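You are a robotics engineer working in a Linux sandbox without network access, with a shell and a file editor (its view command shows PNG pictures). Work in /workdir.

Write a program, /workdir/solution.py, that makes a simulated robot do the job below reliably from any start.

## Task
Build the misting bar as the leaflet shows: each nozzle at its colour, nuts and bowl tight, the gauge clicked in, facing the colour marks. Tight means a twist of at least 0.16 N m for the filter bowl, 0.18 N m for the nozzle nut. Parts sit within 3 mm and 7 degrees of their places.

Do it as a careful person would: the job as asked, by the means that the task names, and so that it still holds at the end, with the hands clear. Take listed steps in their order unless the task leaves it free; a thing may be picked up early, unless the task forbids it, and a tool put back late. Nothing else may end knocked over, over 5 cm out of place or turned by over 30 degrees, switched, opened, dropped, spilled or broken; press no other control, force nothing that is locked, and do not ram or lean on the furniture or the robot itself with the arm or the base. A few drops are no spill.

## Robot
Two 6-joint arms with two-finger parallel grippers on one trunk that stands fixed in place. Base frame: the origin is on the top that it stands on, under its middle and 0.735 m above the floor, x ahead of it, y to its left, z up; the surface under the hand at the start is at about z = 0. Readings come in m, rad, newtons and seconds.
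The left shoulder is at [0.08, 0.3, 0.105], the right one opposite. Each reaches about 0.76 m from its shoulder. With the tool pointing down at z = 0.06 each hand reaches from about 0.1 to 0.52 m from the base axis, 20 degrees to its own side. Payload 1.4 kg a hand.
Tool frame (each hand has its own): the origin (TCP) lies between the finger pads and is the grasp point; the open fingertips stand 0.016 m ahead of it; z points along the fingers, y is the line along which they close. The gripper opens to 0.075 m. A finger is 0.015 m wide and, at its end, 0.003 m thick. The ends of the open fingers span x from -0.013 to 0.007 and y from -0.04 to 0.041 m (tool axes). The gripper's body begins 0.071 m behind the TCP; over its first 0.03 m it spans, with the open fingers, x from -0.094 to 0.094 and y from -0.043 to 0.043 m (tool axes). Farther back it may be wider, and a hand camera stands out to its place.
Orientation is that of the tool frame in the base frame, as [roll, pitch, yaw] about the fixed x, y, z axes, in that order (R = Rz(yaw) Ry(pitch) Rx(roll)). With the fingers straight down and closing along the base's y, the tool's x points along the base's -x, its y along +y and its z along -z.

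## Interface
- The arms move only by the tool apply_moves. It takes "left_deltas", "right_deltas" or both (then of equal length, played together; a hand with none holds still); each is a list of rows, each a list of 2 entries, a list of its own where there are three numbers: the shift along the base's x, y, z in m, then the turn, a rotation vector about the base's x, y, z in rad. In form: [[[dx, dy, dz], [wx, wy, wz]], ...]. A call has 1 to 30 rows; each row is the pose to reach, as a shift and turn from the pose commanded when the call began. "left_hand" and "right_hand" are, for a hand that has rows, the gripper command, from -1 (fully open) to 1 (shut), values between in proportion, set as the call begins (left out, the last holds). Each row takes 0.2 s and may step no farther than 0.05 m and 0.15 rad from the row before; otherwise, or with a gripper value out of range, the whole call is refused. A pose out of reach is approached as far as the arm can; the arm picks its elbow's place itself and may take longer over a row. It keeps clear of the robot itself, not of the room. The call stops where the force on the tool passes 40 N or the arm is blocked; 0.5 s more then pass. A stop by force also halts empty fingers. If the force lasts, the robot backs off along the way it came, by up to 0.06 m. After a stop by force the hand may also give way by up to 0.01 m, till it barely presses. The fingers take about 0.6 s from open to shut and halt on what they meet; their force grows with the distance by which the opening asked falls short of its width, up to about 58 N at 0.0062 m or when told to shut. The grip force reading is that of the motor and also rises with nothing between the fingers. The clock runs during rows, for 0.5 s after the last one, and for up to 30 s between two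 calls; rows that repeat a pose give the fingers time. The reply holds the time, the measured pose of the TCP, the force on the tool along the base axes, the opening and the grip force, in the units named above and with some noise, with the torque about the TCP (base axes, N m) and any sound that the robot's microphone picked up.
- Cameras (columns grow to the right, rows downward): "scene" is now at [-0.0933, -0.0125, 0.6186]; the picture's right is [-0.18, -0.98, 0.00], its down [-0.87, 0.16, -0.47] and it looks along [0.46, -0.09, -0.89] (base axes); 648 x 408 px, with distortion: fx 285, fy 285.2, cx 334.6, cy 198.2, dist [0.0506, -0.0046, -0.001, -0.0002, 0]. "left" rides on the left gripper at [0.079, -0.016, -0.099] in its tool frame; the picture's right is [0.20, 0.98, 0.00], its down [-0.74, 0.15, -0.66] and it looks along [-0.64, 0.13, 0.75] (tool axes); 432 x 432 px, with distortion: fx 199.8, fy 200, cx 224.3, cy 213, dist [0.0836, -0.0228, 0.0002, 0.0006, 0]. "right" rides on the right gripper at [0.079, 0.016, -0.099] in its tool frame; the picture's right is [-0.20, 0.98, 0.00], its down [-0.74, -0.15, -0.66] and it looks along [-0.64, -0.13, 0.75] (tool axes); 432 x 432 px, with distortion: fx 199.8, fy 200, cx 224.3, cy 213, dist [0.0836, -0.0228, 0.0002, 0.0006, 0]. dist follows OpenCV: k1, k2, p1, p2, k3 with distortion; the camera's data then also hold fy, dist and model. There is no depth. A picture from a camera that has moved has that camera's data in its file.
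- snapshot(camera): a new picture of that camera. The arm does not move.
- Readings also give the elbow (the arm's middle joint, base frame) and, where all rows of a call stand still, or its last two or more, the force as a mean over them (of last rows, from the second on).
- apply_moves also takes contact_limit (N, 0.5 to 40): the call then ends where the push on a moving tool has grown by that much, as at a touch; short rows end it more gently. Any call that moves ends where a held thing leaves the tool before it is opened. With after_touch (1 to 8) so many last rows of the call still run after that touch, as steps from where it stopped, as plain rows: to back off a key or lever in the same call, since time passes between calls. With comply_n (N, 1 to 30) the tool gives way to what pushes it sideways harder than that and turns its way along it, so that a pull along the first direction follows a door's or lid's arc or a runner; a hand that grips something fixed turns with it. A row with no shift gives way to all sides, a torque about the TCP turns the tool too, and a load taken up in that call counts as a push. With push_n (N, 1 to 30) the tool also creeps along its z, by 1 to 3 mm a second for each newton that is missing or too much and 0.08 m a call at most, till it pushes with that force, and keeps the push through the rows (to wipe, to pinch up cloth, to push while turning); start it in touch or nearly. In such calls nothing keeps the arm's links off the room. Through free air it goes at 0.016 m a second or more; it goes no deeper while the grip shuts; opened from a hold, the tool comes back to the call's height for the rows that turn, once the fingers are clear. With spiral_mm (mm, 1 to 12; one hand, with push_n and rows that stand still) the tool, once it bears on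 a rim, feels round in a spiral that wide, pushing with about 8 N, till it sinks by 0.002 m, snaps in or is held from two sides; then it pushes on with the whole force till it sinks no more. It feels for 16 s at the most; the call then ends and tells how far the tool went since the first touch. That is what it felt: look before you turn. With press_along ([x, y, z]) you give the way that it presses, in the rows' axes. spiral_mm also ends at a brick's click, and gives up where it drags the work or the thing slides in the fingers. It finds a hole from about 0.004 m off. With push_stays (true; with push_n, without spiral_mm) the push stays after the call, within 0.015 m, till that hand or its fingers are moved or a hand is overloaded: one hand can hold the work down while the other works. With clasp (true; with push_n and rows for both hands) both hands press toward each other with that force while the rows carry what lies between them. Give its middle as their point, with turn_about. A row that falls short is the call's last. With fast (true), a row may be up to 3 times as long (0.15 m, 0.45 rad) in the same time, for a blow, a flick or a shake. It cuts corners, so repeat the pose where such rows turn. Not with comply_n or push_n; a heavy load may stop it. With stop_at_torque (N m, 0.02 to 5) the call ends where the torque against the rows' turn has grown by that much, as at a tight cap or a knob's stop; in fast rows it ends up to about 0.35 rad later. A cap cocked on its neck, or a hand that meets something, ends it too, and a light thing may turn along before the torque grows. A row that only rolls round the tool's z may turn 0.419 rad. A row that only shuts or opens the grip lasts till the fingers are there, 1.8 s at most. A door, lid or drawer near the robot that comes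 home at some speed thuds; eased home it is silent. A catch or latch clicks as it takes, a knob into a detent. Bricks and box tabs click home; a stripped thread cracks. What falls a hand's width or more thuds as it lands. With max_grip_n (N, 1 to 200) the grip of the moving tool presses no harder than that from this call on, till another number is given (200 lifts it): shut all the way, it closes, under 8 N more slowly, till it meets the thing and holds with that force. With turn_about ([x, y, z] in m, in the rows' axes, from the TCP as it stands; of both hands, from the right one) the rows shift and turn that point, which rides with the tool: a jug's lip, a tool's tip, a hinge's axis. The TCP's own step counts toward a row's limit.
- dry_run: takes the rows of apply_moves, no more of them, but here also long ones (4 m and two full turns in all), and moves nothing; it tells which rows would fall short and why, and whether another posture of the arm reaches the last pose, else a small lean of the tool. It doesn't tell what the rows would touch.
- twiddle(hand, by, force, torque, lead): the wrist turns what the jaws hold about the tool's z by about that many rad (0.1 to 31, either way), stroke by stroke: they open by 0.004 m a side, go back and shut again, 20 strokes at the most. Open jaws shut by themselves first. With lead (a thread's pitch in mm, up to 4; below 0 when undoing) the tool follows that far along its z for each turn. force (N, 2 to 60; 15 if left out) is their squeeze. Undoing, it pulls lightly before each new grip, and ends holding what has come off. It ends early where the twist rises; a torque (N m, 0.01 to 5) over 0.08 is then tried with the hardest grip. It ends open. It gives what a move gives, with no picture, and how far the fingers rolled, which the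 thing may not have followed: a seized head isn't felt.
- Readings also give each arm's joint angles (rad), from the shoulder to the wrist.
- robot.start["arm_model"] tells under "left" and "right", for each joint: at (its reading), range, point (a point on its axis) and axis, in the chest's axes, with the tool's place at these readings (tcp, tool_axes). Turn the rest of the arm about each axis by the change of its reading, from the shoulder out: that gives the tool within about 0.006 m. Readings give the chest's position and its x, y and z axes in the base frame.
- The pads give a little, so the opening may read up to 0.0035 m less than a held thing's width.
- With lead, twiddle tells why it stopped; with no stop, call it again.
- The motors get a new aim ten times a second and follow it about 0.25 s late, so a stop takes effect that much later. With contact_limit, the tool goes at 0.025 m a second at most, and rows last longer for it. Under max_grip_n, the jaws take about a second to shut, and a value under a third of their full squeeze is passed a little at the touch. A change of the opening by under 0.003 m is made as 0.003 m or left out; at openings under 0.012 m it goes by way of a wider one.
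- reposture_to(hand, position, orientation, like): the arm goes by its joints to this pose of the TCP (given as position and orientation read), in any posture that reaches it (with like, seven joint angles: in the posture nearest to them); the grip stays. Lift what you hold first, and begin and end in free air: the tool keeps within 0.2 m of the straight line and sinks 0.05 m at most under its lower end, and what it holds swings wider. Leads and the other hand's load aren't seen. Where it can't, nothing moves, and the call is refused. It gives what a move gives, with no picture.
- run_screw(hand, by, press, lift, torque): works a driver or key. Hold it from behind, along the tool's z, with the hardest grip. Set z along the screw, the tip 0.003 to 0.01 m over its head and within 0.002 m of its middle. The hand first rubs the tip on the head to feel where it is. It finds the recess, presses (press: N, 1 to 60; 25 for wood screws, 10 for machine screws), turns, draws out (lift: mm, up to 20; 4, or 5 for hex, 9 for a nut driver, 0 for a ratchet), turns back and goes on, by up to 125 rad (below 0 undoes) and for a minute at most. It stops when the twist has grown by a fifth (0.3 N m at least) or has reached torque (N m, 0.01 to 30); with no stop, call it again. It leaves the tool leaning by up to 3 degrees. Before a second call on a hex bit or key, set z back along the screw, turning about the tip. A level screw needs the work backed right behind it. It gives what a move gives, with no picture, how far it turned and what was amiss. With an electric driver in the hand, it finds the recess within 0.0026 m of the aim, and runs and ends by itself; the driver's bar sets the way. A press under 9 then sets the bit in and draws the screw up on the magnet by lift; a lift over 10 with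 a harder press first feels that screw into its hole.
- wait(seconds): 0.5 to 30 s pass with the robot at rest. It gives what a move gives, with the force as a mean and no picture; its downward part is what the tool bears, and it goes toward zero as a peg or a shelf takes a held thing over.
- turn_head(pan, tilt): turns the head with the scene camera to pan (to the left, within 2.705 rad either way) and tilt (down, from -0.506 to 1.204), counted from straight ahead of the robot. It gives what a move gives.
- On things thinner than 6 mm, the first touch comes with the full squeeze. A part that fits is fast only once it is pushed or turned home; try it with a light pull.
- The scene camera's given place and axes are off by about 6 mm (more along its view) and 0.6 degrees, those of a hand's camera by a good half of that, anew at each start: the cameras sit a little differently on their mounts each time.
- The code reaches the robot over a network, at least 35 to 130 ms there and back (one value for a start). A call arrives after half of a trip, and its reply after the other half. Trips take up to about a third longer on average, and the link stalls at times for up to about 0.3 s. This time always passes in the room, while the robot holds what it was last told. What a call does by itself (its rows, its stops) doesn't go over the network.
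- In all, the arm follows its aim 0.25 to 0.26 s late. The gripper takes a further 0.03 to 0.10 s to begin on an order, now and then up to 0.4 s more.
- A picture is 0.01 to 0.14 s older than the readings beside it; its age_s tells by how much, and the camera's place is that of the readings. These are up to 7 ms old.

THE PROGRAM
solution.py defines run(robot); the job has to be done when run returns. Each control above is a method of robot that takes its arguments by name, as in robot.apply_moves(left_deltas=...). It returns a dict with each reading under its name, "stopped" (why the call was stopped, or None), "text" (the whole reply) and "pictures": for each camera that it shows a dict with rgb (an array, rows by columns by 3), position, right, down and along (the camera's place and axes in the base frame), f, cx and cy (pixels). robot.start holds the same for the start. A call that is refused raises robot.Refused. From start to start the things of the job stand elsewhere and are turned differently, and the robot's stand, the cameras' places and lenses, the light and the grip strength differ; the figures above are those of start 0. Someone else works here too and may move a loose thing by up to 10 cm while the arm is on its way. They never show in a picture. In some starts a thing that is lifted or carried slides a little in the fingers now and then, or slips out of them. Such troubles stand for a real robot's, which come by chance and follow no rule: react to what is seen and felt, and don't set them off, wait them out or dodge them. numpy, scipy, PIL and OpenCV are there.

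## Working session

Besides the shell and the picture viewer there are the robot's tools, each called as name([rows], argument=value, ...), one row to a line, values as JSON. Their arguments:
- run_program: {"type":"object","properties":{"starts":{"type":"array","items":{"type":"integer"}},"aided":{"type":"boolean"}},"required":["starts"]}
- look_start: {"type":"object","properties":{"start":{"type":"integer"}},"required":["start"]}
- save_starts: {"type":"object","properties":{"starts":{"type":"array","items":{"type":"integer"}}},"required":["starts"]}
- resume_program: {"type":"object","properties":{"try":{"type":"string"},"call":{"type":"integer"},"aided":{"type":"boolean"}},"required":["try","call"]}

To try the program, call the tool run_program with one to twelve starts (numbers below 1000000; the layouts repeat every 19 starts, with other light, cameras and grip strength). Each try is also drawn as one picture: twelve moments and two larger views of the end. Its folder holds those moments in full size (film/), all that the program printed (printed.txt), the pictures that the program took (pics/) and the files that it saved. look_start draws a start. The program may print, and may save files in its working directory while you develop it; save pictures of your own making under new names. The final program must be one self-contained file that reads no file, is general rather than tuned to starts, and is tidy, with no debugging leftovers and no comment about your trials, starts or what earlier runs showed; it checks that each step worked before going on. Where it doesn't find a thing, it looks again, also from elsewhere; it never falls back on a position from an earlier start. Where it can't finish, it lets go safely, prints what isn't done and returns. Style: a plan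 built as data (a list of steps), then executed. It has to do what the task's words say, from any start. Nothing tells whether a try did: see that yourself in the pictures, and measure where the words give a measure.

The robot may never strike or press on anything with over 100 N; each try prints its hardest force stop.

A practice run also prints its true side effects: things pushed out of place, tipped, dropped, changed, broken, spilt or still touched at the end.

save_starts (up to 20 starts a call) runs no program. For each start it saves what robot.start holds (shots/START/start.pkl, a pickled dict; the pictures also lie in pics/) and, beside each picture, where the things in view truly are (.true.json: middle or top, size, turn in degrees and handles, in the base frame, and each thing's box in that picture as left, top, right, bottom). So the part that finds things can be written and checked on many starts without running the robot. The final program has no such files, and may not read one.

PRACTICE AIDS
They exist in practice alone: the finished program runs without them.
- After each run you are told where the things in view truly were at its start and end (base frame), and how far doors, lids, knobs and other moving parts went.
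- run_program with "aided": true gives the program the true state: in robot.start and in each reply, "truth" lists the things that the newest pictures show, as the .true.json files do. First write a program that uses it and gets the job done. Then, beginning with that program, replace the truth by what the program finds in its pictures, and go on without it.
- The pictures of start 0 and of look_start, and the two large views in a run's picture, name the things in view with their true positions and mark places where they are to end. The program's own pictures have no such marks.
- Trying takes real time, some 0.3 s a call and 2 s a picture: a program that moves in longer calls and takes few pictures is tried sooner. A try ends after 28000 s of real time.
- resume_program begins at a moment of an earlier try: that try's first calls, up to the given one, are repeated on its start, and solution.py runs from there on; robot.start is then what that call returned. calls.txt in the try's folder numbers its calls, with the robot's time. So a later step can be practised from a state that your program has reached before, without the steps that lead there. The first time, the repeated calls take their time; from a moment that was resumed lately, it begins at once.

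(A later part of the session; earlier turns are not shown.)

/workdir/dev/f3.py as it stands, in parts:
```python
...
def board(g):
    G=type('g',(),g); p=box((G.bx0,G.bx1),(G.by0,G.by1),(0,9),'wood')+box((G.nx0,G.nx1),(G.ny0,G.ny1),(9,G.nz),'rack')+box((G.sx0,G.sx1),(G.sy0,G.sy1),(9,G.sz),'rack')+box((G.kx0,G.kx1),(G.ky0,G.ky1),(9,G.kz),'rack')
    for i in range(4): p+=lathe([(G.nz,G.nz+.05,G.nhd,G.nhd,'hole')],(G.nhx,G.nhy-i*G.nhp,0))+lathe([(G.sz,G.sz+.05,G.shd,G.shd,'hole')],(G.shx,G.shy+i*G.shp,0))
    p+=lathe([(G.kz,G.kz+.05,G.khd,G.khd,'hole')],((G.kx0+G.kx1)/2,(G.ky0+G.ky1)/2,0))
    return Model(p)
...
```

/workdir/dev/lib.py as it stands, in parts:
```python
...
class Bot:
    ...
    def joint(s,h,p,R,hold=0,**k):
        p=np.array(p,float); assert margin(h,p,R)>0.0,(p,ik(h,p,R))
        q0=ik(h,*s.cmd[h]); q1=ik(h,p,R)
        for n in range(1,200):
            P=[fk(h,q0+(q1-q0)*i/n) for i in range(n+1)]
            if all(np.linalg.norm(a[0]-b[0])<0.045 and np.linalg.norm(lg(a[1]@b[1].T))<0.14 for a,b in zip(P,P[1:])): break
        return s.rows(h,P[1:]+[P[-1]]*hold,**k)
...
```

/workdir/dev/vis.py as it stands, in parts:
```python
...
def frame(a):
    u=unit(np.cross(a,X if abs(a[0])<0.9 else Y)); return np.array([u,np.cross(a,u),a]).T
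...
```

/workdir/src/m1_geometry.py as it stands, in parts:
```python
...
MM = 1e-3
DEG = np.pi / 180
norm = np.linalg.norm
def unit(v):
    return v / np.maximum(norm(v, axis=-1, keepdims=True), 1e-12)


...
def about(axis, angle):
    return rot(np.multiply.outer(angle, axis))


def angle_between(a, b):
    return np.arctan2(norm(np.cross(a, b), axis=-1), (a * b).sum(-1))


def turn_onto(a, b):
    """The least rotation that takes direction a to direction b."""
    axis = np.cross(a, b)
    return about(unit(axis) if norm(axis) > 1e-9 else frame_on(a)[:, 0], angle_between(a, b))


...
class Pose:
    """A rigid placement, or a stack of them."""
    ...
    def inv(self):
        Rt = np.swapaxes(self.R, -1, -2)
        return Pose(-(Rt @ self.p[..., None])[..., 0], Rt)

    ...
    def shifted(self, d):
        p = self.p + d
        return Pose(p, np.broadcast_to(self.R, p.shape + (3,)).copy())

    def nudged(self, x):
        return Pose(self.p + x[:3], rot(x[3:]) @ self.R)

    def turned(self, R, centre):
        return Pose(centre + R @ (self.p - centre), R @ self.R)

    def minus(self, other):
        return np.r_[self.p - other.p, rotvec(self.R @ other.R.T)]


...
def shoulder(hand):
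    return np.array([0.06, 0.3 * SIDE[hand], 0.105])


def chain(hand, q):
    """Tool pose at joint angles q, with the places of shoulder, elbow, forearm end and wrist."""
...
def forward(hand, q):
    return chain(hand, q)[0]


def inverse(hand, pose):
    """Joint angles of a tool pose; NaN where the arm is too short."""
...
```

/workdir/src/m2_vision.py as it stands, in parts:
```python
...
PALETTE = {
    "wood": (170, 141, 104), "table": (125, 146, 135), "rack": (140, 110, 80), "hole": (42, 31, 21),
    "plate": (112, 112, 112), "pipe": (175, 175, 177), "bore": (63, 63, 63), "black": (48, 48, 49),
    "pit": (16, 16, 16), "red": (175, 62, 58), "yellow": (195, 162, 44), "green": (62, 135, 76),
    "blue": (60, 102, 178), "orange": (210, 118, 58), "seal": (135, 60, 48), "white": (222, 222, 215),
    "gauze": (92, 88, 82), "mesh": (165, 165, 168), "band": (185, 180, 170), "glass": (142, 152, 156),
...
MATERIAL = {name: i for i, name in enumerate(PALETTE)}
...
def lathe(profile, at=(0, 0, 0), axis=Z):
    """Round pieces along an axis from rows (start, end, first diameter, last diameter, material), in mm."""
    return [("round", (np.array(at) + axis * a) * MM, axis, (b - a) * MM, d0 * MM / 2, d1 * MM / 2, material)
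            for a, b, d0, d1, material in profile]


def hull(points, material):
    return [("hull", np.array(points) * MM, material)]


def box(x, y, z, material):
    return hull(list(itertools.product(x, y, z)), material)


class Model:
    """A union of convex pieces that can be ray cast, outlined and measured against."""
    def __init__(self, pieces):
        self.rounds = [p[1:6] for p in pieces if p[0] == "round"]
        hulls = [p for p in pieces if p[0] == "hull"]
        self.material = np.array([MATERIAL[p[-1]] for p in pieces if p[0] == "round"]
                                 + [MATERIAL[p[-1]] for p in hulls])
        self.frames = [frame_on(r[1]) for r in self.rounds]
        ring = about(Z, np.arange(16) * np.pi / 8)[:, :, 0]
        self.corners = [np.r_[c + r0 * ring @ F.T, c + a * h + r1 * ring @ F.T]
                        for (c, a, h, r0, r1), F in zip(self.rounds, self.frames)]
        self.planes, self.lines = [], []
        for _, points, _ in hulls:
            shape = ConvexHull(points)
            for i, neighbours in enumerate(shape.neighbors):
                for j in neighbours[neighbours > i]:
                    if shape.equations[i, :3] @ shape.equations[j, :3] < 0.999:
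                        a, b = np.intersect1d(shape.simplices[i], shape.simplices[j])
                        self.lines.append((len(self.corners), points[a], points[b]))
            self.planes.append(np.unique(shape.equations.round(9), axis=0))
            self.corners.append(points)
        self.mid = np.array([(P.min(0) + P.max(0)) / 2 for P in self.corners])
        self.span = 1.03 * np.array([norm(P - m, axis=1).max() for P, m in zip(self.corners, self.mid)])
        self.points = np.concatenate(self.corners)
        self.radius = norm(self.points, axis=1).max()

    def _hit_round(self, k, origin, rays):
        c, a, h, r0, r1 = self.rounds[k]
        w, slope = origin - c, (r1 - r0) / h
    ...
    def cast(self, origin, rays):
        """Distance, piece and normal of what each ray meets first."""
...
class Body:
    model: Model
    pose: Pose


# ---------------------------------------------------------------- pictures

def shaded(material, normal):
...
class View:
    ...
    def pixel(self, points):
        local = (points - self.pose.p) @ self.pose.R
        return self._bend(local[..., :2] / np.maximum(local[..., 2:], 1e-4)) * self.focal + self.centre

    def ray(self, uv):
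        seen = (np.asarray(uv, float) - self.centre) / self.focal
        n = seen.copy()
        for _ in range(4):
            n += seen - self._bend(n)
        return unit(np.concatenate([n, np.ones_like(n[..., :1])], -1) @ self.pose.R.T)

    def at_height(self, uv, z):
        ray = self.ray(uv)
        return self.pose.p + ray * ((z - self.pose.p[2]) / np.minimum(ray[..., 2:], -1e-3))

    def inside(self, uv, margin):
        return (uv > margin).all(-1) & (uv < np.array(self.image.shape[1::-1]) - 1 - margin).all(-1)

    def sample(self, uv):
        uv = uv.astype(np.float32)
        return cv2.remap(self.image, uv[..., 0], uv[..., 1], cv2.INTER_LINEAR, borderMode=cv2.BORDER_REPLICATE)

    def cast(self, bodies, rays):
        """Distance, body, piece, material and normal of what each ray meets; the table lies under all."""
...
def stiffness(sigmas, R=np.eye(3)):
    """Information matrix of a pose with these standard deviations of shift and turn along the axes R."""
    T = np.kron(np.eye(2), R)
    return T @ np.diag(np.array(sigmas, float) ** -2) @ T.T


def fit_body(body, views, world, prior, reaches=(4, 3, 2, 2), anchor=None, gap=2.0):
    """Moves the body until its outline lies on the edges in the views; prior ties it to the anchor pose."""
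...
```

```bash
cd /workdir/src; cat > m3_models.py <<'E'
from m2_vision import *  # dev

# ---------------------------------------------------------------- the kit and the robot as solids (mm)

MARKS = ("red", "yellow", "green", "blue")
PORT_Y = (0, -56, -112, -168)
PORT_TOP, GAUGE_Y, GAUGE_TOP, FILTER_Y = 79, 60.1, 74.5, 128.1
NOZZLE_RACK = [(-130.3, -387 + 50 * i, 21.6) for i in range(4)]
STRAINER_RACK = [(-130.3, 213.3 + 50 * i, 29.7) for i in range(4)]
GAUGE_BLOCK = (89.3, 258, 26.2)


def bar_model(marks=MARKS):
    """The bar. Its origin is on the table under the nozzle port next to the gauge; the marks lie toward -x."""
    pieces = box((-50.6, 39.2), (-201.7, 178), (9, 19.4), "plate")
    pieces += lathe([(-201.3, -184, 29.5, 29.5, "pipe"), (-184, 158.1, 25.1, 25.1, "pipe"),
                     (158.1, 164.2, 23.8, 23.8, "orange"), (164.2, 186, 17.5, 13.3, "orange")], (0, 0, 43), Y)
    for y, colour in zip(PORT_Y, marks):
        pieces += box((-47.3, -23.4), (y - 21, y + 21), (19.4, 19.5), colour)
        pieces += lathe([(29.2, 60.8, 30.3, 30, "pipe"), (60.8, PORT_TOP, 18.9, 18.9, "pipe"),
                         (PORT_TOP, PORT_TOP + 0.05, 12.1, 12.1, "bore")], (0, y, 0))
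    pieces += lathe([(45, 59.3, 21.9, 21.9, "pipe"), (59.3, GAUGE_TOP, 17.7, 17.7, "blue"),
                     (GAUGE_TOP, GAUGE_TOP + 0.05, 8.4, 8.4, "pit")], (0, GAUGE_Y, 0))
    pieces += lathe([(21.3, 65.7, 44.1, 49, "black"), (65.7, 67, 44.7, 46.2, "seal"),
                     (67, PORT_TOP, 34.6, 34.6, "black"), (PORT_TOP, PORT_TOP + 0.05, 24.5, 24.5, "pit")],
                    (0, FILTER_Y, 0))
    for y in (88, -28, -140):
        pieces += box((-16.5, 16.5), (y - 4.4, y + 4.4), (19.4, 48), "black")
    return Model(pieces)


def board_model():
    """The work board with its racks and the gauge's block, in the frame of a bar that lies in its middle."""
    pieces = box((-185.3, 142.6), (-441.2, 417.2), (0, 9), "wood")
    for holes, margin, bore in ((NOZZLE_RACK, (12, 16), 6.7), (STRAINER_RACK, (12, 16), 12.3),
                                ([GAUGE_BLOCK], (12, 16), 9.3)):
        (x, first, top), last = holes[0], holes[-1][1]
        pieces += box((x - margin[0], x + margin[0]), (first - margin[1], last + margin[1]), (9, top), "rack")
        for _, y, _ in holes:
            pieces += lathe([(top, top + 0.05, bore, bore, "hole")], (x, y, 0))
    return Model(pieces)


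def leaflet_model():
    """The leaflet on its stand, in the board's frame."""
    outline = ((160, 0), (160, 14), (250, 272), (362, 272), (362, 0))
    return Model(hull([(x, y, z) for y in (-227, 203) for x, z in outline], "unknown"))


def stand_model():
    """The robot's column and the feet of its arms."""
    pieces = lathe([(0, 30, 125, 125, "unknown"), (30, 500, 70, 70, "unknown")], (-15, 0, 0))
    for y in (-300, 300):
        pieces += box((18, 102), (y - 106, y + 106), (0, 12), "unknown")
        pieces += lathe([(0, 150, 84, 84, "unknown")], (60, y, 0))
    return Model(pieces)


FINGER_SECTIONS = [[(x, y, 16) for x in (-4.4, 6.4) for y in (0, 2.6)],
                   [(x, y, -10.7) for x in (-31, 6.7) for y in (0.3, 7.2)],
                   [(x, y, -36) for x in (-56, 6.8) for y in (3, 17.5)],
                   [(x, y, -68) for x in (-88, 10) for y in (3, 32)]]


def hand_model(width):
    """The gripper at this opening. Only the ends of the fingers are true enough to be fitted to pictures."""
    pieces = box((-96, 6), (-62, 62), (-150, -64), "unknown")
    for side in (-1, 1):
        for near, far, material in zip(FINGER_SECTIONS, FINGER_SECTIONS[1:], ("finger", "finger", "unknown")):
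            pieces += hull([(x, side * (width / MM / 2 + y), z) for x, y, z in near + far], material)
    return Model(pieces)


def limb_model(hand, q, with_hand):
    """An arm as rough rods."""
    tool, links = chain(hand, q)
    ends = links + [tool([-0.044, 0, -0.09])]
    rods = [(a, b, 105) for a, b in zip(ends, ends[1:])][:4 if with_hand else 2]
    if with_hand:
        rods += [(tool([-0.04, 0, -0.11]), tool([-0.03, 0, -0.03]), 170),
                 (tool([-0.02, 0, -0.04]), tool([-0.005, 0, 0.0]), 120),
                 (tool([0, 0, -0.12]), tool([0.085, 0, -0.1]), 65)]
    return Model([piece for a, b, d in rods
                  for piece in lathe([(-25, norm(b - a) / MM + 25, d, d, "unknown")], a / MM, unit(b - a))])


@dataclass(eq=False)
class Kind:
    """A kind of part. Its frame stands on the middle of its foot, with z up as it goes on the bar.

    rests: the ways it can lie, as tips about y (degrees). holds: (closing direction about z in degrees,
    width, lowest and highest level that the pads may touch). sockets: where it can stand on the board."""
    name: str
    model: Model
    height: float
    rests: tuple
    holds: tuple
    sockets: tuple = ()
    round: bool = True


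def nozzle_kind(colour):
    shape = [(0, 3.7, 4.8, 4.8), (3.7, 6.7, 17.8, 17.8), (6.7, 25.2, 11.7, 11.7), (25.2, 30.8, 11.7, 7)]
    return Kind(colour + " nozzle", Model(lathe([row + (colour,) for row in shape])), 31 * MM, (0, 30, 99),
                ((0, 11.7, 9, 25),), tuple((x, y, z - 3.7) for x, y, z in NOZZLE_RACK))


NOZZLES = {colour: nozzle_kind(colour) for colour in MARKS}
STRAINER = Kind("strainer", Model(lathe([(0, 1.5, 7.5, 10.3, "gauze"), (1.5, 16.5, 10.3, 10.3, "gauze"),
                                         (16.5, 20.7, 17.8, 17.8, "white"), (20.7, 20.75, 6.5, 6.5, "bore")])),
                21 * MM, (0, 39, 76, 180), ((0, 17.8, 12.5, 21),), tuple((x, y, z - 16.5) for x, y, z in STRAINER_RACK))
NUT = Kind("nut", Model(lathe([(0.45, 0.5, 20, 20, "pit"), (0.5, 17.2, 29, 29, "black"),
                               (17.2, 20.3, 29, 26.6, "black"), (20.3, 20.35, 12.8, 12.8, "pit")])),
           21 * MM, (0, 28, 90, 180), ((0, 28, 5, 20),))
SCREEN = Kind("screen", Model(lathe([(0, 0.5, 22.4, 22.4, "mesh"), (0.5, 5, 22.9, 22.9, "band"),
                                     (5, 24.2, 22.4, 22.4, "mesh"), (24.2, 28.8, 22.9, 22.9, "band"),
                                     (28.8, 48, 22.4, 22.4, "mesh"), (48, 52.5, 22.9, 22.9, "band"),
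                                     (52.5, 53, 22.4, 22.4, "mesh")])),
              53 * MM, (0, 90), ((0, 22.6, 27, 50),))
BOWL = Kind("bowl", Model(lathe([(-0.05, 0, 36.8, 36.8, "pit"), (0, 15.6, 48.9, 48.9, "black"),
                                 (15.6, 58.5, 42.5, 40.4, "glass")])),
            59 * MM, (0, 93, 180), ((0, 48.5, 3, 16), (0, 41.5, 24, 52)))
GAUGE = Kind("gauge", Model(lathe([(0, 14, 8, 8, "brass"), (14, 24, 13.9, 13.9, "brass")])
                            + lathe([(-10.05, -10, 38, 38, "white"), (-10, 10, 41.6, 41.6, "black")], (0, 0, 43.7), X)),
             65 * MM, (0, -90, 90), ((0, 41.6, 38, 50), (90, 20, 32, 56)), (GAUGE_BLOCK[:2] + (14.5,),), round=False)
E
cat > m4_rig.py <<'E'
from m3_models import *  # dev

# ---------------------------------------------------------------- calibration of an arm

def gravity_load(hand, q):
    """Rough torque of the arm's own weight on each joint."""
    tool, links = chain(hand, q)
    outward = unit(links[0] - shoulder(hand))
    reach = np.stack([(p * outward).sum(-1) for p in links + [links[3] + 0.06 * tool.axis]], -1)
    load = np.zeros(q.shape)
    for j in range(3):
        load[..., j + 1] = (reach[..., j + 1:] - reach[..., j:j + 1]) @ np.array([12.0, 7.1, 6.2, 5.9])[j:]
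    return load


class Rig:
    """What lies between an arm's joint readings and the truth, learnt from its own pictures."""

    ZERO, BASE, MOUNT, FINGERS, FLEX = slice(0, 6), slice(6, 9), slice(9, 15), slice(15, 18), slice(18, 24)
    USUAL = np.r_[np.zeros(18), np.array([0, 0.06, 0.16, 0.26, 0, 0]) * DEG]
    SIGMA = np.r_[0.02, 0.02, 0.02, 0.05, 0.05, 0.05, [0.015] * 3, [0.0035] * 3, [0.005] * 3, [0.001] * 3,
                  np.array([1e-3, 0.03, 0.1, 0.12, 1e-3, 1e-3]) * DEG]
    BLUR = np.diag(np.r_[[0.3 * MM] * 3, [0.08 * DEG] * 3] ** 2)

    def __init__(self, hand, mount):
        self.hand, self.mount = hand, mount
        self.x = self.USUAL.copy()

    def _flange(self, q, x):
        return forward(self.hand, q + x[self.ZERO] + x[self.FLEX] * gravity_load(self.hand, q)).shifted(x[self.BASE])

    def camera(self, q, x=None):
        x = self.x if x is None else x
        return self._flange(q, x) @ self.mount.nudged(x[self.MOUNT])

    def tool(self, q):
        return self._flange(q, self.x) @ Pose(self.x[self.FINGERS])

    def joints(self, pose):
        """The joint readings at which the tool truly has this pose."""
        x = self.x
        q = inverse(self.hand, (pose @ Pose(-x[self.FINGERS])).shifted(-x[self.BASE])) - x[self.ZERO]
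        return q - x[self.FLEX] * gravity_load(self.hand, np.nan_to_num(q))

    def solve(self, sightings, fingers):
        """sightings: (joints, camera pose, information); fingers: (tool origin in the camera's axes, information).
        Returns by how many standard deviations each sighting is missed."""
        def root(information, blur):
            return np.linalg.cholesky(np.linalg.inv(np.linalg.inv(information + 1e2 * np.eye(len(blur))) + blur)).T

        q = np.array([s[0] for s in sightings])
        roots = [root(s[2], self.BLUR) for s in sightings] + [root(f[1], np.eye(3) * MM**2) for f in fingers]

        def misses(x):
            cameras = self.camera(q, x)
            tool = self.mount.nudged(x[self.MOUNT]).inv(x[self.FINGERS])
            off = [cameras[i].minus(s[1]) for i, s in enumerate(sightings)] + [tool - f[0] for f in fingers]
            return [r @ d for r, d in zip(roots, off)]

        for step in range(6):
            now = misses(self.x)
            weight = np.concatenate([np.full(len(m), 1 / (1 + m @ m / 16) if step else 1.0) for m in now])
            miss = np.concatenate(now)
            J = np.stack([np.concatenate(misses(self.x + 1e-6 * e)) - miss for e in np.eye(len(self.x))], 1) / 1e-6
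            information = J.T @ (J * weight[:, None]) + np.diag(self.SIGMA**-2)
            self.x = self.x - np.linalg.solve(information, J.T @ (weight * miss) + (self.x - self.USUAL) / self.SIGMA**2)
        return np.array([norm(m) for m in misses(self.x)[:len(sightings)]])
E
cat > m5_find.py <<'E'
from m4_rig import *  # dev

# ---------------------------------------------------------------- the lie of the land

class Terrain:
    """Height map of some bodies, for resting parts on them and for keeping the hands clear of them."""

    CELL, CORNER, SHAPE = 2 * MM, np.array([-0.25, -0.95]), (520, 950)
    MARGINS = np.array([0, 2, 4, 8, 14, 24]) * MM

    def __init__(self, bodies):
        self.height = np.zeros(self.SHAPE, np.float32)
        for body in bodies:
            cells, tops = self._patch(body)
            self.height[cells] = np.maximum(self.height[cells], tops)
        self._grown = None

    def _cell(self, points):
        return np.clip(np.rint((points[..., :2] - self.CORNER) / self.CELL).astype(int), 0, np.array(self.SHAPE) - 1)

    def _patch(self, body):
        points = body.pose(body.model.points)
        known = body.footprint
        if known is None or known[0].shape != points.shape or abs(known[0] - points).max() > 0.5 * MM:
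            low, high = self._cell(points.min(0)), self._cell(points.max(0)) + 1
            grid = np.stack(np.meshgrid(*map(np.arange, low, high), indexing="ij"), -1)
            ground = np.c_[grid.reshape(-1, 2) * self.CELL + self.CORNER, np.zeros(grid.size // 2)]
            sky = points.mean(0) + 100 * Z
            rays = unit(ground - sky)
            depth = body.model.cast(body.pose.inv(sky), rays @ body.pose.R)[0]
            tops = np.maximum(sky[2] + np.minimum(depth, 200) * rays[:, 2], 0).reshape(grid.shape[:2])
            body.footprint = points, tuple(map(slice, low, high)), tops
        return body.footprint[1:]

    def under(self, points):
        cell = self._cell(points)
        return self.height[cell[..., 0], cell[..., 1]]

    def settled(self, model, pose):
        """The pose raised or lowered until the model touches the ground."""
        points = pose(model.points)
        return pose.shifted(Z * (self.under(points) - points[:, 2]).max())

    def clearance(self, points):
        """How far each point is from the nearest thing, up to the widest margin; negative inside it."""
        if self._grown is None:
            sizes = 2 * np.rint(self.MARGINS / self.CELL).astype(int) + 1
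            self._grown = np.stack([cv2.dilate(self.height, cv2.getStructuringElement(cv2.MORPH_ELLIPSE, (n, n)))
                                    for n in map(int, sizes)], -1)
        cell = self._cell(points)
        above = points[..., 2:].astype(np.float32) - self._grown[cell[..., 0], cell[..., 1]]
        return np.minimum(above, self.MARGINS.astype(np.float32)).max(-1)


# ---------------------------------------------------------------- finding parts by their colours and shapes

# Log brightness, log red/green and log blue/green of each material, then their spreads.
LOOKS = {
    "wood": (4.95, 0.175, -0.27, 0.27, 0.04, 0.05), "table": (4.95, -0.14, -0.07, 0.3, 0.05, 0.04),
    "stain": (4.8, -0.05, -0.16, 0.25, 0.07, 0.07), "rack": (4.55, 0.235, -0.28, 0.4, 0.05, 0.07),
    "hole": (3.8, 0.2, -0.22, 0.45, 0.09, 0.1), "plate": (4.75, 0, 0, 0.4, 0.05, 0.05),
    "pipe": (5.05, 0, 0, 0.3, 0.04, 0.04), "bore": (4.3, 0, 0, 0.45, 0.06, 0.06),
    "black": (3.9, 0.02, 0, 0.38, 0.07, 0.07), "pit": (3.4, 0.04, -0.03, 0.5, 0.13, 0.13),
    "red": (4.5, 0.88, -0.07, 0.3, 0.22, 0.1), "yellow": (4.75, 0.18, -1.1, 0.25, 0.07, 0.27),
    "green": (4.5, -0.62, -0.48, 0.3, 0.16, 0.13), "blue": (4.65, -0.45, 0.53, 0.3, 0.13, 0.12),
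    "orange": (4.75, 0.56, -0.57, 0.3, 0.1, 0.16), "seal": (4.35, 0.65, -0.18, 0.3, 0.17, 0.09),
    "white": (5.3, 0.025, -0.04, 0.24, 0.035, 0.045), "gauze": (4.5, 0.05, -0.06, 0.32, 0.05, 0.06),
    "mesh": (5.0, 0.015, -0.025, 0.33, 0.04, 0.055), "band": (5.0, 0.035, -0.075, 0.3, 0.04, 0.05),
    "glass": (4.95, -0.06, 0.02, 0.25, 0.045, 0.055), "brass": (4.25, 0.33, -0.95, 0.35, 0.1, 0.27),
}
STRAY = np.float32(1.0)


class Patch:
    """A sampled part of a picture, with the evidence that each material gives against what is known to be there."""

    def __init__(self, view, world, centre, half, stride):
        self.view, self.stride = view, stride
        steps = [c + stride * np.arange(-int(h / stride), int(h / stride) + 1) for c, h in zip(centre, half)]
        self.uv = np.stack(np.meshgrid(*steps), -1)
        self.shape = self.uv.shape[:2]
        self.rays = view.ray(self.uv.reshape(-1, 2))
        colour = np.log(sum(view.sample(self.uv + stride * np.array(e)) for e in
                            itertools.product((-0.25, 0.25), repeat=2)) / 4 + 12)
        self.features = np.stack([colour.mean(-1), colour[..., 0] - colour[..., 1], colour[..., 2] - colour[..., 1]], -1)
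        depth, _, _, material, _ = view.cast(world + view.robot, self.rays)
        self.depth, material = depth.reshape(self.shape), material.reshape(self.shape)
        blur = np.ones((2 * int(np.ceil(2.5 / stride)) + 1,) * 2, np.uint8)
        self._density = {}
        self.known = np.zeros(self.shape, np.float32)
        self.seen = view.inside(self.uv, 0)
        for m in np.unique(material):
            name, near = list(PALETTE)[m], cv2.dilate((material == m).astype(np.uint8), blur) > 0
            if name in ("unknown", "finger"):
                self.seen &= ~near
            else:
                for look in {"table": ("table", "stain"), "rack": ("rack", "wood")}.get(name, (name,)):
                    self.known = np.maximum(self.known, near * self.density(look))

    def density(self, name):
        if name not in self._density:
            mean, spread = np.float32(LOOKS[name][:3]), np.float32(LOOKS[name][3:])
            off = (((self.features - mean) / spread) ** 2).sum(-1)
            self._density[name] = (1 + off / 8) ** -5.5 / spread.prod()
        return self._density[name]

    def evidence(self, m):
        """From -1, where the picture shows what was known already, to 1, where it shows this material instead."""
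        ratio = (self.density(list(PALETTE)[m]) + STRAY) / (self.known + STRAY)
        return np.clip(np.log(ratio) / 2.5, -1, 1) * self.seen

    def paint(self, model, pose):
        """The model's material at each sample where it would show, else -1."""
        depth, piece, _ = model.cast(pose.inv(self.view.pose.p), self.rays @ pose.R)
        shows = depth.reshape(self.shape) < self.depth + 3 * MM
        return np.where(shows, model.material[piece].reshape(self.shape), -1)

    def match(self, model, pose):
        """Best summed evidence for the model near this pose, and the pose shifted there."""
        paint = self.paint(model, pose)
        rows, columns = np.nonzero(paint >= 0)
        if len(rows) < 4:
            return -np.inf, pose
        cut = paint[rows.min():rows.max() + 1, columns.min():columns.max() + 1]
        total = sum(cv2.matchTemplate(self.evidence(m), np.float32(cut == m), cv2.TM_CCORR) for m in np.unique(cut[cut >= 0]))
        row, column = np.unravel_index(total.argmax(), total.shape)
        middle = pose(model.centre)
        uv = self.view.pixel(middle) + self.stride * np.array([column - columns.min(), row - rows.min()])
        return total.max(), pose.shifted(self.view.at_height(uv, middle[2]) - middle)

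    def verdict(self, model, pose):
        """Summed evidence, the samples that show the model, and the share of its surroundings that look as expected."""
        paint = self.paint(model, pose)
        shows = (paint >= 0) & self.seen
        total = sum(self.evidence(m)[paint == m].sum() for m in np.unique(paint[shows]))
        grown = [cv2.dilate(np.uint8(paint >= 0), np.ones((n, n), np.uint8)) > 0 for n in (5, 11)]
        around = grown[1] & ~grown[0] & self.seen
        return total, shows.sum(), (self.known[around] > 3 * STRAY).mean() if around.any() else 1.0


@dataclass(eq=False)
class Part(Body):
    kind: Kind = None
    placed: bool = False

    @property
    def middle(self):
        return self.pose(self.model.centre)

    @property
    def tip(self):
        return angle_between(self.pose.axis, Z)


def patch_around(view, world, middle, radius, samples=15):
    half = radius * view.focal[0] / max((middle - view.pose.p) @ view.pose.R[:, 2], 0.05)
    return Patch(view, world, view.pixel(middle), (half, half), max(half / samples, 1.0))


def exposure(view, part, world):
    """Share of the part that the view shows unhidden."""
    points = part.pose(part.model.points[::5])
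    ahead = (points - view.pose.p) @ view.pose.R[:, 2] > 0.04
    depth = view.cast([b for b in world if b is not part] + view.robot, unit(points - view.pose.p))[0]
    return (ahead & view.inside(view.pixel(points), 4) & (depth > norm(points - view.pose.p, axis=1) - 6 * MM)).mean()


def judge(part, views, world):
    """Evidence for the part in square millimetres, its mean per sample, and how ordinary its surroundings look."""
    others = [b for b in world if b is not part]
    area = total = count = 0
    ordinary = []
    for view in views:
        patch = patch_around(view, others, part.middle, 1.5 * part.model.girth)
        evidence, shown, around = patch.verdict(part.model, part.pose)
        area += evidence * (patch.stride * norm(part.middle - view.pose.p) / view.focal[0] / MM) ** 2
        total, count = total + evidence, count + shown
        ordinary.append(around)
    return area / len(views), total / max(count, 8), np.mean(ordinary)


class Finder:
    """Tells which loose part lies at a place and how, given the ground that it may rest on."""

    def __init__(self, ground, board):
        self.ground, self.board = ground, board

    def rest_of(self, part):
        """The nearest pose in which the part could be at rest, and how firmly to believe in it."""
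        pose, kind = part.pose, part.kind
        if part.tip < 12 * DEG:
            upright = pose.turned(turn_onto(pose.axis, Z), part.middle)
            for socket in kind.sockets:
                place = self.board.pose(np.array(socket) * MM)
                if norm((place - upright.p)[:2]) < 6 * MM:
                    return Pose(place, upright.R), (0.002, 0.002, 0.001, 0.06, 0.06, 0.5)
            if part.tip < 5 * DEG:
                return self.ground.settled(part.model, upright), (0.004, 0.004, 0.001, 0.03, 0.03, 0.5)
        return self.ground.settled(part.model, pose), (0.004, 0.004, 0.0015, 0.12, 0.12, 0.3)

    def refine(self, part, views, world, reaches=((6, 4), (3, 2), (2,))):
        for reach in reaches:
            anchor, sigmas = self.rest_of(part)
            fit = fit_body(part, views, world, stiffness(sigmas), reach, anchor)
        return fit

    def guesses(self, kind, patch, middle):
        """For each way of resting, the best matching poses of this kind around a point seen in the patch."""
        def match(R):
            place = middle
            for _ in range(2):
                pose = self.ground.settled(kind.model, Pose(place - R @ kind.model.centre, R))
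                place = patch.view.at_height(patch.view.pixel(middle), pose(kind.model.centre)[2])
            return patch.match(kind.model, pose.shifted(place - pose(kind.model.centre)))

        rests = [about(Y, tip * DEG) for tip in kind.rests] + ([] if kind.round else [about(X, 68 * DEG)])
        for rest in rests:
            if kind.round and abs(rest[2, 2]) > 0.99:
                yield match(rest)
                continue
            step = 30 * DEG
            best = max((match(about(Z, yaw) @ rest) for yaw in np.arange(12) * step), key=lambda m: m[0])
            for step in (step / 2, step / 4):
                best = max([best] + [match(about(Z, yaw) @ best[1].R) for yaw in (-step, step)], key=lambda m: m[0])
            yield best

    def identify(self, kinds, middle, views, world):
        """The part of one of these kinds that best explains the views near a point, or None."""
        patch = patch_around(views[0], world, middle, 1.5 * max(k.model.girth for k in kinds) + 8 * MM, 24)
        guesses = sorted(((score, kind, pose) for kind in kinds for score, pose in self.guesses(kind, patch, middle)),
                         key=lambda g: -g[0])
        best, best_score = None, 0
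        for score, kind, pose in guesses[:4]:
            if score < max(0.6 * guesses[0][0], 3):
                break
            part = Part(kind.model, pose, kind=kind)
            usable = [v for v in views if v is views[0] or exposure(v, part, world) > 0.6]
            fit = self.refine(part, usable, world)
            area, mean, ordinary = judge(part, usable, world)
            if mean > 0.25 and ordinary > 0.45 and fit.quality > 0.2 and area * (1 + fit.quality) > best_score:
                best, best_score = part, area * (1 + fit.quality)
        return best

    def blobs(self, kinds, view, world):
        """Places where the view shows something new in the colours of these kinds, with the kinds that may be there."""
        size = np.array(view.image.shape[1::-1])
        patch = Patch(view, world, size / 2, size / 2 - 2, 2.0)
        place = view.pose.p + patch.rays.reshape(*patch.shape, 3) * patch.depth[..., None]
        within = (patch.depth < 0.8) & (place[..., 0] > -0.12) & (place[..., 0] < 0.7) & (abs(place[..., 1]) < 0.8)
        groups = {}
        for kind in kinds:
            groups.setdefault(kind.shade, []).append(kind)
        found = []
        for shade, group in groups.items():
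            new = np.uint8(within & (np.max([patch.evidence(MATERIAL[name]) for name in shade], 0) > 0.6))
            count, labels, stats, centres = cv2.connectedComponentsWithStats(
                cv2.morphologyEx(new, cv2.MORPH_OPEN, np.ones((2, 2), np.uint8)))
            for i in range(1, count):
                uv = patch.uv[0, 0] + patch.stride * (centres[i] - 0.5)
                depth = np.median(patch.depth[labels == i])
                area = stats[i, cv2.CC_STAT_AREA] * (patch.stride * depth / view.focal[0] / MM) ** 2
                if 50 < area < 9000:
                    found.append((area, view.pose.p + view.ray(uv) * (depth - 15 * MM), group))
        return [f[1:] for f in sorted(found, key=lambda f: -f[0])]
E
python3 - <<'E'
s=open('m2_vision.py').read()
s=s.replace('''        self.radius = norm(self.points, axis=1).max()
''','''        self.radius = norm(self.points, axis=1).max()
        self.centre = (self.points.min(0) + self.points.max(0)) / 2
        self.girth = norm(self.points - self.centre, axis=1).max()
''').replace('''    pose: Pose


# ---''','''    pose: Pose
    footprint: tuple = None


# ---''')
open('m2_vision.py','w').write(s)
s=open('m3_models.py').read()
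s=s.replace('''    rests: the ways it can lie,''','''    shade: the materials by which it is spotted. rests: the ways it can lie,''').replace('''    height: float
    rests''','''    shade: tuple
    rests''').replace('31 * MM,','(colour,),').replace('21 * MM, (0, 39','PALE, (0, 39').replace('21 * MM, (0, 28','DARK, (0, 28').replace('53 * MM,','PALE,').replace('59 * MM,','DARK,').replace('65 * MM,','DARK,').replace('NOZZLES = {','PALE, DARK = ("white", "mesh"), ("black",)\nNOZZLES = {')
open('m3_models.py','w').write(s)
E
```

```text
(no output)
```

```bash
cd /workdir && ls && wc -l src/* dev/*.py && cat src/m1_geometry.py
```

```text
dev
mont.py
pics
runs
shots
solution.py
src
start0
   140 src/m1_geometry.py
   348 src/m2_vision.py
   126 src/m3_models.py
    67 src/m4_rig.py
   264 src/m5_find.py
    18 dev/cam.py
    15 dev/crops.py
    59 dev/dv.py
    35 dev/f1.py
    34 dev/f2.py
    23 dev/f3.py
    56 dev/f4.py
     9 dev/f5.py
    44 dev/f6.py
    55 dev/f7.py
    10 dev/f8.py
    26 dev/f9.py
    25 dev/geo.py
    21 dev/k0.py
    56 dev/kin.py
    45 dev/lib.py
    30 dev/mock.py
    11 dev/t1.py
    48 dev/t2.py
    23 dev/t3.py
    13 dev/t4.py
    10 dev/t5.py
   169 dev/vis.py
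  1780 total
import itertools
from dataclasses import dataclass

import cv2
import numpy as np
from scipy.spatial import ConvexHull
from scipy.spatial.transform import Rotation

# ---------------------------------------------------------------- geometry

X, Y, Z = np.eye(3)
MM = 1e-3
DEG = np.pi / 180
norm = np.linalg.norm


def unit(v):
    return v / np.maximum(norm(v, axis=-1, keepdims=True), 1e-12)


def rot(w):
    """Rotation matrix of a rotation vector (or of each in a stack)."""
    return Rotation.from_rotvec(w).as_matrix()


def rotvec(R):
    return Rotation.from_matrix(R).as_rotvec()


def about(axis, angle):
    return rot(np.multiply.outer(angle, axis))


def angle_between(a, b):
    return np.arctan2(norm(np.cross(a, b), axis=-1), (a * b).sum(-1))


def turn_onto(a, b):
    """The least rotation that takes direction a to direction b."""
    axis = np.cross(a, b)
    return about(unit(axis) if norm(axis) > 1e-9 else frame_on(a)[:, 0], angle_between(a, b))


def frame_on(axis):
    u = unit(np.cross(axis, X if abs(axis[0]) < 0.9 else Y))
    return np.array([u, np.cross(axis, u), axis]).T


class Pose:
    """A rigid placement, or a stack of them."""

    def __init__(self, p=(0, 0, 0), R=None):
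        self.p = np.array(p, float)
        self.R = np.eye(3) if R is None else R

    def __matmul__(self, other):
        return Pose(self.p + (self.R @ other.p[..., None])[..., 0], self.R @ other.R)

    def __call__(self, points):
        return self.p + np.asarray(points) @ self.R.T

    def __getitem__(self, i):
        return Pose(self.p[i], self.R[i])

    @property
    def inv(self):
        Rt = np.swapaxes(self.R, -1, -2)
        return Pose(-(Rt @ self.p[..., None])[..., 0], Rt)

    @property
    def axis(self):
        return self.R[..., 2]

    def shifted(self, d):
        p = self.p + d
        return Pose(p, np.broadcast_to(self.R, p.shape + (3,)).copy())

    def nudged(self, x):
        return Pose(self.p + x[:3], rot(x[3:]) @ self.R)

    def turned(self, R, centre):
        return Pose(centre + R @ (self.p - centre), R @ self.R)

    def minus(self, other):
        return np.r_[self.p - other.p, rotvec(self.R @ other.R.T)]


# ---------------------------------------------------------------- arm kinematics

SIDE = {"left": 1, "right": -1}
LIMITS = np.array([[-2.5, 2.5], [-1.536, 2.059], [0.035, 3.054], [-1.536, 1.536], [0.035, 3.107], [-2.059, 2.059]])
UPPER_ARM, FOREARM, WRIST = 0.264, np.array([0.245, 0, 0.06]), 0.074
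FLANGE = np.array([[0, 0, 1.0], [0, 1, 0], [-1, 0, 0]])
TCP = np.array([0.044, 0, 0.1663])
DOWN = np.diag([-1.0, 1, -1])


def shoulder(hand):
    return np.array([0.06, 0.3 * SIDE[hand], 0.105])


def chain(hand, q):
    """Tool pose at joint angles q, with the places of shoulder, elbow, forearm end and wrist."""
    s, q = SIDE[hand], np.moveaxis(q, -1, 0)
    R = about(Z, -s * q[0])
    links = [shoulder(hand) + R @ (0.02 * X)]
    for angle, link in ((q[1], UPPER_ARM * Z), (q[2] - np.pi / 2, FOREARM), (q[3], WRIST * X)):
        R = R @ about(Y, angle)
        links.append(links[-1] + R @ link)
    R = R @ about(Z, s * (q[4] - np.pi / 2)) @ about(X, -s * q[5]) @ FLANGE
    return Pose(links[-1] + R @ TCP, R), links


def forward(hand, q):
    return chain(hand, q)[0]


def inverse(hand, pose):
    """Joint angles of a tool pose; NaN where the arm is too short."""
    s = SIDE[hand]
    w = pose.p - pose.R @ TCP - shoulder(hand)
    swing = np.arctan2(w[..., 1], w[..., 0])
    M = about(Z, -swing) @ pose.R @ FLANGE.T
    pitch = np.arctan2(-M[..., 2, 0], M[..., 0, 0])
    yaw = np.arcsin(np.clip(M[..., 1, 0], -1, 1))
    roll = np.arctan2(-M[..., 1, 2], M[..., 1, 1])
    u = np.hypot(w[..., 0], w[..., 1]) - 0.02 - WRIST * np.cos(pitch)
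    v = w[..., 2] + WRIST * np.sin(pitch)
    fore = norm(FOREARM)
    with np.errstate(invalid="ignore"):
        bend = np.arccos((u * u + v * v - UPPER_ARM**2 - fore**2) / (2 * UPPER_ARM * fore))
    q2 = np.arctan2(u, v) - np.arctan2(fore * np.sin(bend), UPPER_ARM + fore * np.cos(bend))
    q3 = bend + np.arctan2(FOREARM[2], FOREARM[0])
    q4 = (pitch - q2 - q3 + 1.5 * np.pi) % (2 * np.pi) - np.pi
    return np.stack([-s * swing, q2, q3, q4, np.pi / 2 + s * yaw, -s * roll], -1)


def joint_room(q):
    """How far the joints stay from their nearest limit; negative when out of reach."""
    return np.nan_to_num(np.minimum(q - LIMITS[:, 0], LIMITS[:, 1] - q).min(-1), nan=-1.0)
```

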